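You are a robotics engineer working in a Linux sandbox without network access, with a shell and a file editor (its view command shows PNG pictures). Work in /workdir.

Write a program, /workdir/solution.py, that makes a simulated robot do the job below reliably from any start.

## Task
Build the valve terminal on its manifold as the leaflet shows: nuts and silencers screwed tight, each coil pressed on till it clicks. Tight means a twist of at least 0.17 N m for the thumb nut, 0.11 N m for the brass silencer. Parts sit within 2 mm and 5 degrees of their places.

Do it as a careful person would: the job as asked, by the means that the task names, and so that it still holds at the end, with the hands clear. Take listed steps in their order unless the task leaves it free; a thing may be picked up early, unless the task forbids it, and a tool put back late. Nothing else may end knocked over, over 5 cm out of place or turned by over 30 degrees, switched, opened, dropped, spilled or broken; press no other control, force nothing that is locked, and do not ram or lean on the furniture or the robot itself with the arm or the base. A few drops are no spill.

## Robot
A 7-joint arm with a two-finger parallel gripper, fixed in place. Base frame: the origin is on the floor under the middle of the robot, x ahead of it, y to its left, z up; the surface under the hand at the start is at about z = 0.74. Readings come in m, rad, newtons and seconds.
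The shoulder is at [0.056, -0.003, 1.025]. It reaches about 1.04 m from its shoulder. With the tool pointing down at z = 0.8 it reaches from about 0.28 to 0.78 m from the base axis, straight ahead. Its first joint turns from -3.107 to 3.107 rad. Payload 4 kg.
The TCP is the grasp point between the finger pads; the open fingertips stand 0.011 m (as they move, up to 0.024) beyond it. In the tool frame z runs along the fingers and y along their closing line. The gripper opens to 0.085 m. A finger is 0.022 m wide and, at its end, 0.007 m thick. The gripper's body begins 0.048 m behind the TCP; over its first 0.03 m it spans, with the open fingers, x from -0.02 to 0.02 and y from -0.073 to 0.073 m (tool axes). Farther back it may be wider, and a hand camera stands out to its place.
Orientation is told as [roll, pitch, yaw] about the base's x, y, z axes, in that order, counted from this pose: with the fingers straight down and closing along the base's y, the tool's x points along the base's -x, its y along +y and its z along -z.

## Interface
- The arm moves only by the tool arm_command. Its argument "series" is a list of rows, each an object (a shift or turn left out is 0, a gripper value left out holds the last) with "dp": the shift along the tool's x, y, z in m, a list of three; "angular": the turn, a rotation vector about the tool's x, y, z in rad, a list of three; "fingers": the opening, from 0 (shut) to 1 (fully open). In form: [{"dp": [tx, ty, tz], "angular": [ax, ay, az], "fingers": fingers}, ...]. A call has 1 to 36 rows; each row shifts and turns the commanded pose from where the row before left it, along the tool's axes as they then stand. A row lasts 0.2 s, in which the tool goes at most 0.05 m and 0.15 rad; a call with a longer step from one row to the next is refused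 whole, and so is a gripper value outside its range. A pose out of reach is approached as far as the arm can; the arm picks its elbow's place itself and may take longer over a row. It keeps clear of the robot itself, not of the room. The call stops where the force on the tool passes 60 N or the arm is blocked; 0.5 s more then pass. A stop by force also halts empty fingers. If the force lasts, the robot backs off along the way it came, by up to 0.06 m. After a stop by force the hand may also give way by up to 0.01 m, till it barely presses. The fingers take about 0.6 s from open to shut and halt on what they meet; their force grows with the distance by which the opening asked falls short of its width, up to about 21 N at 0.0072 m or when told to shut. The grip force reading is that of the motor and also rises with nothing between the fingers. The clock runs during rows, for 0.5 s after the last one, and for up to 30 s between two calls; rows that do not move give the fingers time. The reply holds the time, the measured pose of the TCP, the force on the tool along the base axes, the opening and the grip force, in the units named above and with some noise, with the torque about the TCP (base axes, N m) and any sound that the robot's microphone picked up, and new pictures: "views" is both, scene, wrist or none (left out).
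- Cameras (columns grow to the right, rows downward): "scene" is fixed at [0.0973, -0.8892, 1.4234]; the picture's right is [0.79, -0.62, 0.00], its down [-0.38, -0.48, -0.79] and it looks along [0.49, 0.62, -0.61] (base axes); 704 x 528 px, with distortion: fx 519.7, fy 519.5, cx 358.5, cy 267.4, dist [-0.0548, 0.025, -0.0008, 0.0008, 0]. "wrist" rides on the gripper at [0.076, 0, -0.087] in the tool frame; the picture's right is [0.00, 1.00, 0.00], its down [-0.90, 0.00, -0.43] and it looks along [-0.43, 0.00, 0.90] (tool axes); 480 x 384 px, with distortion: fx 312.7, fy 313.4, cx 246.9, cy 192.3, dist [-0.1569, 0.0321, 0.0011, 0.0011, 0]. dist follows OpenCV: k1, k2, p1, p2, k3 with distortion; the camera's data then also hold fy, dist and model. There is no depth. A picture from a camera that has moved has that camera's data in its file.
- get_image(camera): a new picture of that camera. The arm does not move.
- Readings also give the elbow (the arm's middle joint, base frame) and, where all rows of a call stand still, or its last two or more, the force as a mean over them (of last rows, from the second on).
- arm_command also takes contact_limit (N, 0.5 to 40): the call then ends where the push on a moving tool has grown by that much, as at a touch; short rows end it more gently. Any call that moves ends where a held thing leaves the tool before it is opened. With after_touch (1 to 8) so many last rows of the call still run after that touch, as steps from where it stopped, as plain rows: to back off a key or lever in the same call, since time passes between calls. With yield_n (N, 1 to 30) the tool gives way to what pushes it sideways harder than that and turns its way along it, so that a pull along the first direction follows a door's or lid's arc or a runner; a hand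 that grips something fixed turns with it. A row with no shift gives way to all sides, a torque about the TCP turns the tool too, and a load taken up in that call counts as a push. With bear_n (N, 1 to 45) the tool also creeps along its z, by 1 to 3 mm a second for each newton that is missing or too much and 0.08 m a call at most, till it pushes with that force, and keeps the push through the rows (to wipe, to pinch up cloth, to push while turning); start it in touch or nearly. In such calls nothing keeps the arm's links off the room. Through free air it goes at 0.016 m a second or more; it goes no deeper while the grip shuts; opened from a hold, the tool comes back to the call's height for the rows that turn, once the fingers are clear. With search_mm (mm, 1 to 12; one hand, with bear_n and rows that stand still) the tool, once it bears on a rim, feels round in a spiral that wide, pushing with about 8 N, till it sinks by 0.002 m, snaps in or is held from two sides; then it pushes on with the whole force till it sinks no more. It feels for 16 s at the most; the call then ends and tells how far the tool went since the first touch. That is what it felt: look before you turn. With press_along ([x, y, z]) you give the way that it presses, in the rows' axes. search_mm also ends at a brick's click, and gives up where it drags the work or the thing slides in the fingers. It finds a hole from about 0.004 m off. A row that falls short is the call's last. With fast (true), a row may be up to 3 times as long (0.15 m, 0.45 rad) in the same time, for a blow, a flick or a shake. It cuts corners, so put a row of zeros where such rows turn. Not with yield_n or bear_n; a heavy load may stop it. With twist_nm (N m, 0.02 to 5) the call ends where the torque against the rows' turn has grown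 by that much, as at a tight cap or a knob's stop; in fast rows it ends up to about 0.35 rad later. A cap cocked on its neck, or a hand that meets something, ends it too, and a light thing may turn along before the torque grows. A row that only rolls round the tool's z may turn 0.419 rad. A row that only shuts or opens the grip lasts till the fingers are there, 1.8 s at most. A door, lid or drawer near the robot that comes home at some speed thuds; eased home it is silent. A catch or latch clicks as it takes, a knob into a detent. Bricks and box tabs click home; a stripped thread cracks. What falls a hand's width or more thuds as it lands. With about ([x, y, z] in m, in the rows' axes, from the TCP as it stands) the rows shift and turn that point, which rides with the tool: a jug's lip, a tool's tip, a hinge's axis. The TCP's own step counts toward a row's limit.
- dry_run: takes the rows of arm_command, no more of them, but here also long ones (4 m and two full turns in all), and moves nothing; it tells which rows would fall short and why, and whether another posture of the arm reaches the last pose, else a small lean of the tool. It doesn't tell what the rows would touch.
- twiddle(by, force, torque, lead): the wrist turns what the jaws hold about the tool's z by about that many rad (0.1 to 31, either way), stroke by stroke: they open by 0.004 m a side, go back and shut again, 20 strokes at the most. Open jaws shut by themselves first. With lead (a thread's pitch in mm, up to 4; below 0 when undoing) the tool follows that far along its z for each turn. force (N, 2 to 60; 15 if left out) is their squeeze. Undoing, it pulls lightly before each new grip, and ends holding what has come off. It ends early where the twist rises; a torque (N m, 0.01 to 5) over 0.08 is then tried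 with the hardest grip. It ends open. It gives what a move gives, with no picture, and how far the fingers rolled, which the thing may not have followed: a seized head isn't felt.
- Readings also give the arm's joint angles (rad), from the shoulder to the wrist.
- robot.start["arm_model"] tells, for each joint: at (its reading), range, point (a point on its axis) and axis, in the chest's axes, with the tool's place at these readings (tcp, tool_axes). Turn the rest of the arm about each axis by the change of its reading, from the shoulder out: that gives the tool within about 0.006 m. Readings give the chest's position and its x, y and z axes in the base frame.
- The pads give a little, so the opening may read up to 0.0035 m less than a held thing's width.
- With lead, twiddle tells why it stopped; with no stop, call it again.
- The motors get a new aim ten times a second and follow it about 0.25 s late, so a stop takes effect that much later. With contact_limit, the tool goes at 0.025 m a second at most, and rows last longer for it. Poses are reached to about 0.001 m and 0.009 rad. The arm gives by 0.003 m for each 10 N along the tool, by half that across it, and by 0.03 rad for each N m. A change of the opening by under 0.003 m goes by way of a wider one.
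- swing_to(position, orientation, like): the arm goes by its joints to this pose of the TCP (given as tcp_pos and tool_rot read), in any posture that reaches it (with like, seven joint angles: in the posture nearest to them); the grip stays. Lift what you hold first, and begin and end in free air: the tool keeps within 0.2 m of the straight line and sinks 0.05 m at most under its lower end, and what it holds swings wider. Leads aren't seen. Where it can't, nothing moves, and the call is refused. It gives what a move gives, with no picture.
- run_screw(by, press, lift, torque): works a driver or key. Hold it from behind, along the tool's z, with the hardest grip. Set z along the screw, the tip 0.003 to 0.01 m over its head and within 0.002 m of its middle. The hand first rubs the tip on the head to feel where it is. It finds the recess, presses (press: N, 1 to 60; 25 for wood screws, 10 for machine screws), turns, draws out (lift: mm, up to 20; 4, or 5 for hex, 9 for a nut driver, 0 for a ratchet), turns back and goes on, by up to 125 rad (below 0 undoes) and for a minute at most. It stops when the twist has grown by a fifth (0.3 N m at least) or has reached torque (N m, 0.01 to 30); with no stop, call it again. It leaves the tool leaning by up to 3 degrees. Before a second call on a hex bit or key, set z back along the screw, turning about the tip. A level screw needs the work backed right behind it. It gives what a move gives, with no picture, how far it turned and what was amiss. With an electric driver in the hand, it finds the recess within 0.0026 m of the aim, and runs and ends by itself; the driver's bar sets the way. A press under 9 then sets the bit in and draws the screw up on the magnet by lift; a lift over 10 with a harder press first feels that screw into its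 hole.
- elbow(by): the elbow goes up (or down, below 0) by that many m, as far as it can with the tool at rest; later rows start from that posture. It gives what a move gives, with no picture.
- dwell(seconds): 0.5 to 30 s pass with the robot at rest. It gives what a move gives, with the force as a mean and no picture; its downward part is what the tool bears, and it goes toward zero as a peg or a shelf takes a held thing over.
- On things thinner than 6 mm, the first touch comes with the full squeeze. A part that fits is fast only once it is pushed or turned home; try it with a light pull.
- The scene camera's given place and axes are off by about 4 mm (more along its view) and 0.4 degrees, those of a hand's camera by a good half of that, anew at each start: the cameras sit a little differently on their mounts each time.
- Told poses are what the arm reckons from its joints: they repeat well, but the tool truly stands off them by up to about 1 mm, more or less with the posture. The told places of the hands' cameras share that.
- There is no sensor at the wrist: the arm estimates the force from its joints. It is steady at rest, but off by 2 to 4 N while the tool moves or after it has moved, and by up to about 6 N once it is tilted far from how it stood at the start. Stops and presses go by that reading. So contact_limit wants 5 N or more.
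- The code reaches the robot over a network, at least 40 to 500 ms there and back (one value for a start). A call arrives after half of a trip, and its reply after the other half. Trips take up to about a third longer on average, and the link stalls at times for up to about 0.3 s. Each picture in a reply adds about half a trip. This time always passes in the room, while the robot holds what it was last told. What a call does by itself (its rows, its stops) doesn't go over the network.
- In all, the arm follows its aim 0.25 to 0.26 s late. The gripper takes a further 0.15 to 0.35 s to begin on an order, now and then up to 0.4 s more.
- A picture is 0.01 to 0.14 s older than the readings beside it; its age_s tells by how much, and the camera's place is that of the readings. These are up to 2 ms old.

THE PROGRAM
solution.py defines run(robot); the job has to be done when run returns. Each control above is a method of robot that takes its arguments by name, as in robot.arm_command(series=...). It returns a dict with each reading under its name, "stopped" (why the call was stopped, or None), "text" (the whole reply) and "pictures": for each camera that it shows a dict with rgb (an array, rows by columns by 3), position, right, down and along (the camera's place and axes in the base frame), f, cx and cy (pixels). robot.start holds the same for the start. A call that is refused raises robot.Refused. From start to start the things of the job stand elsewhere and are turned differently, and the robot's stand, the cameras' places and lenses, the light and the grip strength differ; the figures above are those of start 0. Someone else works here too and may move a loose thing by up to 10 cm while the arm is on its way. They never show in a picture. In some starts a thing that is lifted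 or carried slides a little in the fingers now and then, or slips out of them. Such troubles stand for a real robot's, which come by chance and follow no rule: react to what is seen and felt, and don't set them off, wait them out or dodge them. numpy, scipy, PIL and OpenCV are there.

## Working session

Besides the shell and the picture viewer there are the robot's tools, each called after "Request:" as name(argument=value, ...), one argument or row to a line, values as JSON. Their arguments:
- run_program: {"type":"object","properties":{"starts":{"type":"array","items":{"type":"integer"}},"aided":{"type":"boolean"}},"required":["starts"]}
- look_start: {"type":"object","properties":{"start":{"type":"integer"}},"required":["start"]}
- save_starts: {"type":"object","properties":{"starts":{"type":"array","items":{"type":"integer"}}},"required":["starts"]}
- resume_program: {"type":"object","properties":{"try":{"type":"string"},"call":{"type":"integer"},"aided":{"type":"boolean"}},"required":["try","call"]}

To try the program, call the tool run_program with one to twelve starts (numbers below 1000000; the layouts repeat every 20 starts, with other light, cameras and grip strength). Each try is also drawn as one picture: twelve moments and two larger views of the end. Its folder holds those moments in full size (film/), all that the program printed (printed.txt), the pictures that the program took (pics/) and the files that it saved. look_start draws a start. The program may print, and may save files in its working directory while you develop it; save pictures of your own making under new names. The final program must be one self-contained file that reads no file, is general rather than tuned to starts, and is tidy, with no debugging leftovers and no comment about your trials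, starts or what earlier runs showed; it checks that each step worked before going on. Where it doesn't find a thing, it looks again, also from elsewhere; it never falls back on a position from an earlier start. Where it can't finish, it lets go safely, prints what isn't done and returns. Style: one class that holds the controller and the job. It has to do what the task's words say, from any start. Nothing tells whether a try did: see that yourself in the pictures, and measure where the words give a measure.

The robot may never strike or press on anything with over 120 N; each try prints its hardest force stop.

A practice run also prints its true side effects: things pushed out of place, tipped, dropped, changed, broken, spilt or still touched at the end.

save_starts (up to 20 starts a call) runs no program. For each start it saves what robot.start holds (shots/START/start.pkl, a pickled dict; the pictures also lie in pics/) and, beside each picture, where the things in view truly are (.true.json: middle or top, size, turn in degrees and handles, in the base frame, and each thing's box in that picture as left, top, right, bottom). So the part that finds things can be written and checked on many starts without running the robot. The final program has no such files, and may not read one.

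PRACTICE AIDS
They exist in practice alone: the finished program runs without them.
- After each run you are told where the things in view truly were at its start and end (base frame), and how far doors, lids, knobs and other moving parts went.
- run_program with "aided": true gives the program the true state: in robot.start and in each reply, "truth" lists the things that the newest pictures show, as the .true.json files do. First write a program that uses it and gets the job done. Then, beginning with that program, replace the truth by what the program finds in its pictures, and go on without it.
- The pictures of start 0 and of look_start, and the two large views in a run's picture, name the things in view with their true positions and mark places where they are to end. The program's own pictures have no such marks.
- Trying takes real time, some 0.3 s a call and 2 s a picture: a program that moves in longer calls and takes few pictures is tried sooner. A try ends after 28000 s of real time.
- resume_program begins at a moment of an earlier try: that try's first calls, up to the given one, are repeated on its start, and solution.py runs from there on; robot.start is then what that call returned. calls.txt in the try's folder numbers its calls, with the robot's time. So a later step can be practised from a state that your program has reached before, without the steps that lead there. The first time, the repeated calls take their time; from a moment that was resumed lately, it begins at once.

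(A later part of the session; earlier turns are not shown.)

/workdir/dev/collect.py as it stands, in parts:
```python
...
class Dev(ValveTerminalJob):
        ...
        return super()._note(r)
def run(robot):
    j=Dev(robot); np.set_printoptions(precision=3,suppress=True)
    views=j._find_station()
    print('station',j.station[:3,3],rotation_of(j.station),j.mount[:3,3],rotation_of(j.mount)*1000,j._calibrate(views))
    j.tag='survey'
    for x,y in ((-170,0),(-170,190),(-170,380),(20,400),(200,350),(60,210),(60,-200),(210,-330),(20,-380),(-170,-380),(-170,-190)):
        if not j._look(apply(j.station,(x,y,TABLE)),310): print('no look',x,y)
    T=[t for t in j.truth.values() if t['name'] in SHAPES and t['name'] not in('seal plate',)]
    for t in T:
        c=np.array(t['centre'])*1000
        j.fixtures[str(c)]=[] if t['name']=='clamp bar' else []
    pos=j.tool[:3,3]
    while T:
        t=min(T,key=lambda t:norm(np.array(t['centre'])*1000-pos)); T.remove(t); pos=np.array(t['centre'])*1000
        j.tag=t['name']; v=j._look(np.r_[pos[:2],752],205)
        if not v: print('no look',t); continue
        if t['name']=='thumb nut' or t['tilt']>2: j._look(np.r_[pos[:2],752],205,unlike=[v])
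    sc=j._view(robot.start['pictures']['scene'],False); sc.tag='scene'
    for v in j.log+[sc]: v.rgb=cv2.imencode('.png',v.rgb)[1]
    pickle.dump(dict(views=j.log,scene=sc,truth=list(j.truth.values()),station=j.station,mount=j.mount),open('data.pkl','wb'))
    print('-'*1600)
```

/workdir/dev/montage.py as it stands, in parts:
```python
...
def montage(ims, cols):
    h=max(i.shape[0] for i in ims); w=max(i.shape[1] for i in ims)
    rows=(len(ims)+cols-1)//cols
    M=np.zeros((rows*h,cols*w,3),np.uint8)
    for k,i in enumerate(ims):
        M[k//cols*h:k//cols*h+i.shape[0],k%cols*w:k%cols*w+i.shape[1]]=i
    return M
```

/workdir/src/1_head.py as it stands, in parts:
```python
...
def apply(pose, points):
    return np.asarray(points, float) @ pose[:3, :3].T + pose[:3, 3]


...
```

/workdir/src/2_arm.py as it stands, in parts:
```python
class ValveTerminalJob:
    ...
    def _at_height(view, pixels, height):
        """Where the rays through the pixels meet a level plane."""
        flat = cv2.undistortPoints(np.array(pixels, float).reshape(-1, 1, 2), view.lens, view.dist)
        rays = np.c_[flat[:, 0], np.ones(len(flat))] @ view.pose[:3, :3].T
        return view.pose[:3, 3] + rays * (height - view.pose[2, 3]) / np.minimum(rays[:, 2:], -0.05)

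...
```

View /workdir/runs/009_start1/film.png

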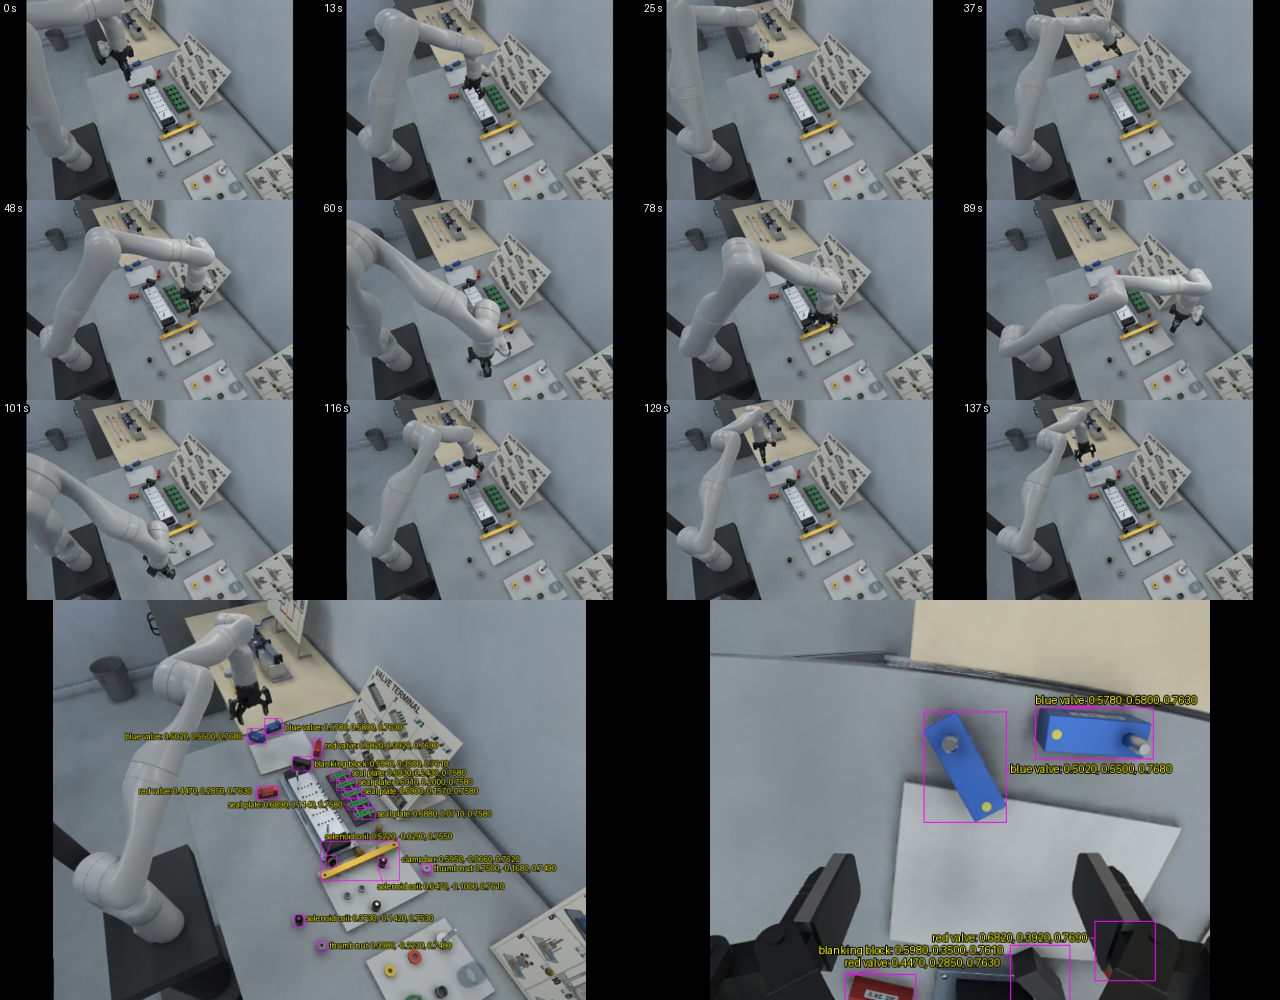

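```bash
cd /workdir && cat dev/montage.py && python - <<'E'
import pickle,cv2,sys,numpy as np
sys.path.insert(0,'dev')
from montage import montage
d=pickle.load(open('runs/009_start1/data.pkl','rb'))
for t in d['truth']: print(t['name'],t['centre'],t['tilt'])
ims=[cv2.imdecode(v.rgb,1)[...,::-1] for v in d['views'] if v.tag in('cal','survey')]
m=montage(ims,4); print(m.shape)
cv2.imwrite('pics/m.png',m)
E
ls runs/009_start1/pics | head -20; head -20 runs/009_start1/calls.txt
```

```text
import cv2, numpy as np, sys
def montage(ims, cols):
    h=max(i.shape[0] for i in ims); w=max(i.shape[1] for i in ims)
    rows=(len(ims)+cols-1)//cols
    M=np.zeros((rows*h,cols*w,3),np.uint8)
    for k,i in enumerate(ims):
        M[k//cols*h:k//cols*h+i.shape[0],k%cols*w:k%cols*w+i.shape[1]]=i
    return M
seal plate [0.693, 0.243, 0.758] 0
seal plate [0.691, 0.2, 0.758] 0
seal plate [0.69, 0.157, 0.758] 0
seal plate [0.689, 0.114, 0.758] 0
seal plate [0.688, 0.071, 0.758] 0
blue valve [0.502, 0.55, 0.768] 9
red valve [0.447, 0.285, 0.763] 0
blanking block [0.598, 0.35, 0.761] 0
blue valve [0.578, 0.58, 0.763] 0
red valve [0.682, 0.392, 0.769] 15
clamp bar [0.595, -0.066, 0.762] 0
thumb nut [0.398, -0.223, 0.749] 0
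thumb nut [0.75, -0.168, 0.749] 0
solenoid coil [0.647, -0.1, 0.761] 0
solenoid coil [0.373, -0.142, 0.753] 0
solenoid coil [0.522, -0.029, 0.755] 67
(1536, 1920, 3)
000_scene.json
000_scene.png
000_wrist.json
000_wrist.png
003_wrist.json
003_wrist.png
007_wrist.json
007_wrist.png
011_wrist.json
011_wrist.png
014_wrist.json
014_wrist.png
018_wrist.json
018_wrist.png
022_wrist.json
022_wrist.png
026_wrist.json
026_wrist.png
029_wrist.json
029_wrist.png
1 2.8 s arm_command
2 4.2 s dwell
3 4.5 s get_image
4 6.5 s arm_command
5 7.9 s dwell
6 8.3 s get_image
7 11.5 s arm_command
8 12.9 s dwell
9 13.2 s get_image
10 16.1 s arm_command
11 17.6 s dwell
12 17.9 s get_image
13 20.5 s arm_command
14 21.8 s dwell
15 22.2 s get_image
16 25.1 s arm_command
17 26.4 s dwell
18 26.8 s get_image
19 28.8 s arm_command
20 30.1 s dwell
```

View /workdir/pics/m.png

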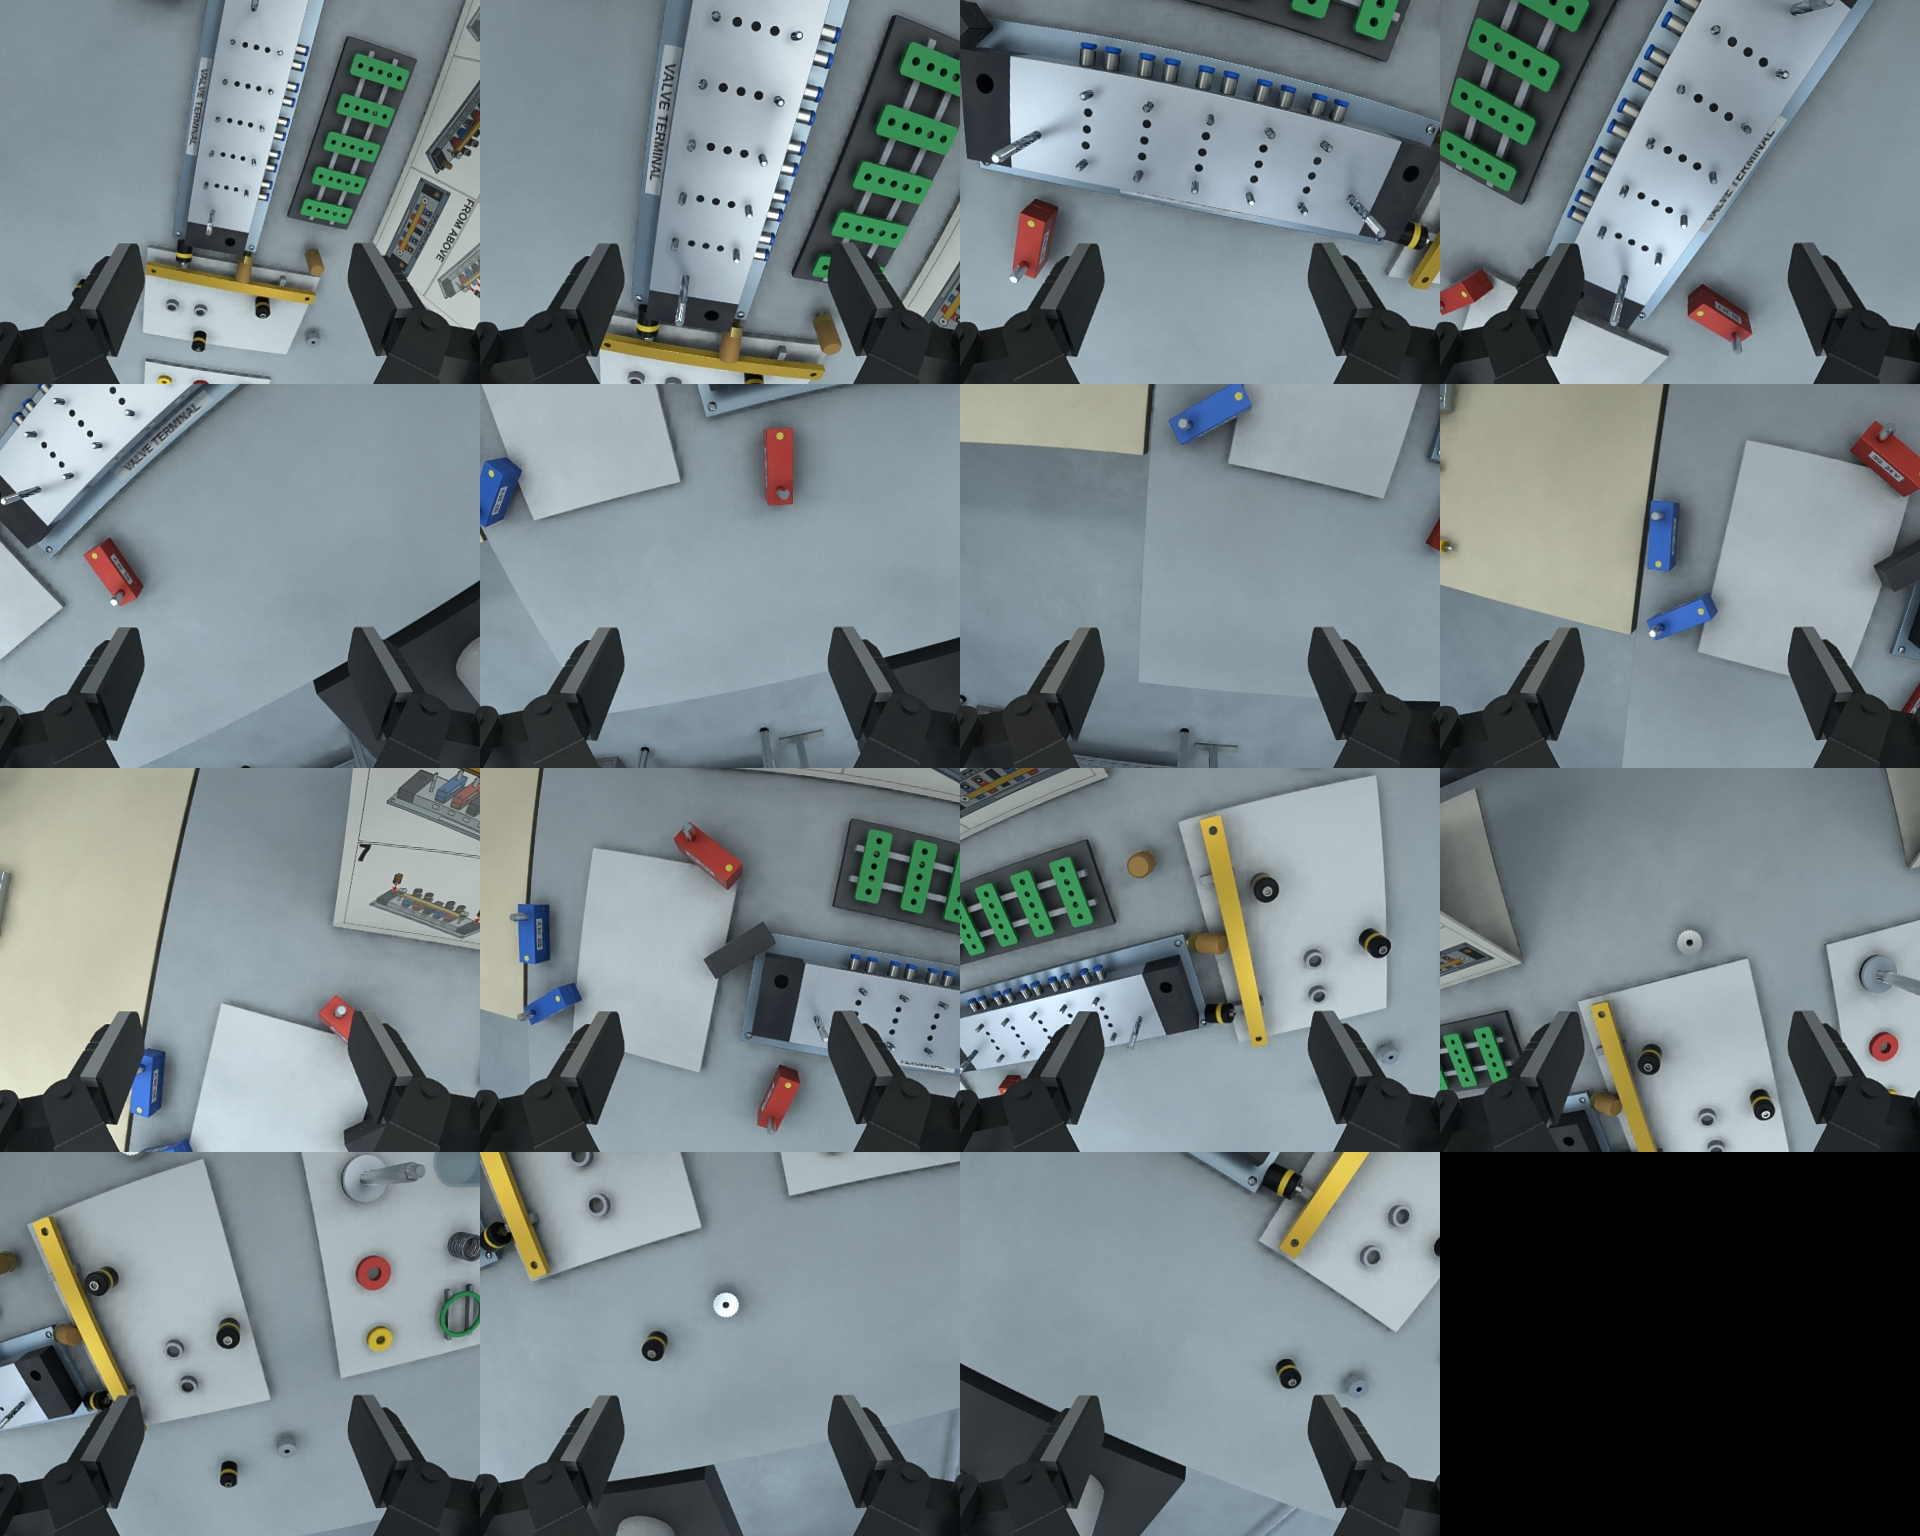

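```bash
cd /workdir && grep -n "truth" dev/*.py | head -20; ls runs/009_start1/pics | grep true | head -3; ls runs; ls runs/008_start0/pics | head
```

```text
dev/collect.py:6:        s.truth={}; s.log=[]; super().__init__(robot); s.tag='cal'; s.add(robot.start)
dev/collect.py:8:        for t in r.get('truth',[]): s.truth[(t['name'],tuple(t['centre']))]=t
dev/collect.py:25:    T=[t for t in j.truth.values() if t['name'] in SHAPES and t['name'] not in('seal plate',)]
dev/collect.py:37:    pickle.dump(dict(views=j.log,scene=sc,truth=list(j.truth.values()),station=j.station,mount=j.mount),open('data.pkl','wb'))
dev/ex1.py:4:    print(robot.start.get('truth'))
dev/ex3.py:18:    print([(t['name'],t['centre'],t['size'],t['tilt'],t['yaw']) for t in r['truth']])
dev/ex5.py:15:    print([(t['name'],t['centre'],t['yaw'],t['tilt']) for t in r['truth'] if 'seal' in t['name']])
dev/ex5.py:26:    print([(t['name'],t['centre'],t['yaw'],t['tilt']) for t in r['truth'] if 'valve' in t['name'] or 'block' in t['name']])
dev/ex6.py:3:    r=a.pic('t'); print('   truth',[(t['centre'],t['yaw'],t['tilt']) for t in r['truth'] if name in t['name'] and abs(t['centre'][0]-0.56)<0.04 and abs(t['centre'][1]+0.19)<0.17])
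dev/mech.py:38:        r=s.r.get_image(camera='wrist'); s.log.append((s.p.copy(),s.R.copy(),r['pictures']['wrist'],tag,r.get('truth'))); return r
002_start1
003_start0
004_start0
005_start11
005_start16
005_start2
006_start0
007_start0
008_start0
009_start1
206_wrist.json
206_wrist.png
210_wrist.json
210_wrist.png
218_wrist.json
218_wrist.png
220_wrist.json
220_wrist.png
223_wrist.json
223_wrist.png
```

```bash
cd /workdir && python - <<'E'
import pickle
L=pickle.load(open('runs/008_start0/log.pkl','rb'))
for l in L[::4]: print(l[3],[t['name'][:6] for t in l[4]])
L=pickle.load(open('runs/007_start0/log.pkl','rb'))
for l in L[::6]: print(l[3],[t['name'][:6] for t in l[4]])
E
```

```text
pre ['seal p', 'seal p', 'seal p', 'seal p', 'seal p', 'blue v', 'red va', 'blanki', 'blue v', 'red va', 'clamp ', 'thumb ', 'thumb ', 'soleno', 'soleno', 'soleno']
t ['seal p', 'seal p', 'seal p', 'seal p', 'seal p', 'blue v', 'red va', 'blanki', 'blue v', 'red va', 'clamp ', 'thumb ', 'thumb ', 'soleno', 'soleno', 'soleno']
t ['seal p', 'seal p', 'seal p', 'seal p', 'seal p', 'blue v', 'red va', 'blanki', 'blue v', 'red va', 'clamp ', 'thumb ', 'thumb ', 'soleno', 'soleno', 'soleno']
t ['seal p', 'seal p', 'seal p', 'seal p', 'seal p', 'blue v', 'red va', 'blanki', 'blue v', 'red va', 'clamp ', 'thumb ', 'thumb ', 'soleno', 'soleno', 'soleno']
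hover ['seal p', 'seal p', 'seal p', 'seal p', 'seal p', 'blue v', 'red va', 'blanki', 'blue v', 'red va', 'clamp ', 'thumb ', 'thumb ', 'soleno', 'soleno', 'soleno']
pre ['seal p', 'seal p', 'seal p', 'seal p', 'seal p', 'blue v', 'red va', 'blanki', 'blue v', 'red va', 'clamp ', 'thumb ', 'thumb ', 'soleno', 'soleno', 'soleno']
t ['seal p', 'seal p', 'seal p', 'seal p', 'seal p', 'blue v', 'red va', 'blanki', 'blue v', 'red va', 'clamp ', 'thumb ', 'thumb ', 'soleno', 'soleno', 'soleno']
after ['seal p', 'seal p', 'seal p', 'seal p', 'seal p', 'blue v', 'red va', 'blanki', 'blue v', 'red va', 'clamp ', 'thumb ', 'thumb ', 'soleno', 'soleno', 'soleno']
pre ['seal p', 'seal p', 'seal p', 'seal p', 'seal p', 'blue v', 'red va', 'blanki', 'blue v', 'red va', 'clamp ', 'thumb ', 'thumb ', 'soleno', 'soleno', 'soleno']
pre ['seal p', 'seal p', 'seal p', 'seal p', 'seal p', 'blue v', 'red va', 'blanki', 'blue v', 'red va', 'clamp ', 'thumb ', 'thumb ', 'soleno', 'soleno', 'soleno']
pre ['seal p', 'seal p', 'seal p', 'seal p', 'seal p', 'blue v', 'red va', 'blanki', 'blue v', 'red va', 'clamp ', 'thumb ', 'thumb ', 'soleno', 'soleno', 'soleno']
pre ['seal p', 'seal p', 'seal p', 'seal p', 'seal p', 'blue v', 'red va', 'blanki', 'blue v', 'red va', 'clamp ', 'thumb ', 'thumb ', 'soleno', 'soleno', 'soleno']
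pre ['seal p', 'seal p', 'seal p', 'seal p', 'seal p', 'blue v', 'red va', 'blanki', 'blue v', 'red va', 'clamp ', 'thumb ', 'thumb ', 'soleno', 'soleno', 'soleno']
pre ['seal p', 'seal p', 'seal p', 'seal p', 'seal p', 'blue v', 'red va', 'blanki', 'blue v', 'red va', 'clamp ', 'thumb ', 'thumb ', 'soleno', 'soleno', 'soleno']
```

```bash
cd /workdir && python - <<'E'
s=open('dev/collect.py').read()
s=s.replace("""    for t in T:
        c=np.array(t['centre'])*1000
        j.fixtures[str(c)]=[] if t['name']=='clamp bar' else []
""","""    T+=[dict(name='brass silencer',centre=p/1000,tilt=5) for p in browns(j,j.log)]
""")
s=s.replace("def run(robot):","""def browns(j,views):
    P=[]
    for v in views:
        c=v.rgb/np.median(v.rgb[:240],axis=(0,1)); r,g,b=c.transpose(2,0,1)
        m=(r>2*b)&(g<0.72*r)&(g>0.5*r)&(r>0.4)
        n,l,st,ce=cv2.connectedComponentsWithStats(cv2.erode(m.astype(np.uint8),np.ones((5,5))))
        for k in range(1,n):
            if st[k,4]>90:
                p=j._at_height(v,ce[k],768)[0]; q=apply(inv(j.station),p)
                if abs(q[1])<470 and not(q[0]>195 and abs(q[1])<260) and q[0]<320: P.append(p)
    out=[]
    P=np.array(P).reshape(-1,3)
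    while len(P) and len(out)<2:
        c=norm(P[:,None]-P,axis=2)<22; k=c.sum(1).argmax(); out.append(P[c[k]].mean(0)); P=P[~c[k]]
    return out
def run(robot):""")
s=s.replace("    print('-'*1600)","    print(' '*1600)")
open('dev/collect.py','w').write(s)
E
cat src/1_head.py src/2_arm.py dev/collect.py > solution.py; python - <<'E'
import pickle,cv2,numpy as np,solution as S
d=pickle.load(open('runs/009_start1/data.pkl','rb'))
j=S.Dev.__new__(S.Dev); j.station=d['station']
for v in d['views']: v.rgb=cv2.imdecode(v.rgb,1)
print(S.browns(j,d['views'][:15]))
E
```

```text
[array([608.60956638, -39.17489638, 768.        ])]
```

```bash
cd /workdir && python - <<'E'
import pickle,cv2,numpy as np,solution as S
d=pickle.load(open('runs/009_start1/data.pkl','rb'))
V=d['views']
for v in V: v.rgb=cv2.imdecode(v.rgb,1)
for v in V[:15]: print(np.median(v.rgb[:240],axis=(0,1)),end=' ')
v=V[10]; w=np.median(V[5].rgb[:240],axis=(0,1))
for p in((180,95),(180,102),(255,175),(265,130),(235,172)): print(p,v.rgb[p[1],p[0]],(v.rgb[p[1],p[0]]/w).round(2))
v=V[1]
for p in((348,335),(345,320),(250,345),(200,350)): print(p,v.rgb[p[1],p[0]],(v.rgb[p[1],p[0]]/w).round(2))
E
```

```text
[128. 143. 150.] [124. 140. 146.] [117. 132. 139.] [127. 141. 148.] [139. 155. 163.] [143. 159. 168.] [134. 149. 156.] [158. 161. 147.] [155. 168. 166.] [124. 136. 142.] [131. 145. 146.] [127. 140. 146.] [138. 152. 157.] [141. 156. 164.] [140. 155. 163.] (180, 95) [141 114  69] [0.99 0.72 0.41]
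(180, 102) [143 115  69] [1.   0.72 0.41]
(255, 175) [133 107  63] [0.93 0.67 0.38]
(265, 130) [179 155  58] [1.25 0.97 0.35]
(235, 172) [80 67 36] [0.56 0.42 0.21]
(348, 335) [92 76 45] [0.64 0.48 0.27]
(345, 320) [71 65 38] [0.5  0.41 0.23]
(250, 345) [143 115  71] [1.   0.72 0.42]
(200, 350) [112  95  34] [0.78 0.6  0.2 ]
```

```bash
cd /workdir && sed -i 's/m=(r>2\*b)&(g<0.72\*r)&(g>0.5\*r)&(r>0.4)/m=(b<0.54*r)\&(b>0.34*r)\&(g<0.79*r)\&(g>0.6*r)\&(r>0.4)/; s/c=v.rgb\/np.median(v.rgb\[:240\],axis=(0,1))/c=cv2.blur(v.rgb,(3,3))\/np.median(views[4].rgb[:240],axis=(0,1))/' dev/collect.py && cat src/1_head.py src/2_arm.py dev/collect.py > solution.py; python - <<'E'
import pickle,cv2,numpy as np,solution as S
d=pickle.load(open('runs/009_start1/data.pkl','rb'))
j=S.Dev.__new__(S.Dev); j.station=d['station']
for v in d['views']: v.rgb=cv2.imdecode(v.rgb,1)
print(S.browns(j,d['views'][:15]))
E
```

```text
[array([608.17024256, -41.36790639, 768.        ]), array([695.67186913,  -3.5068221 , 768.        ])]
```

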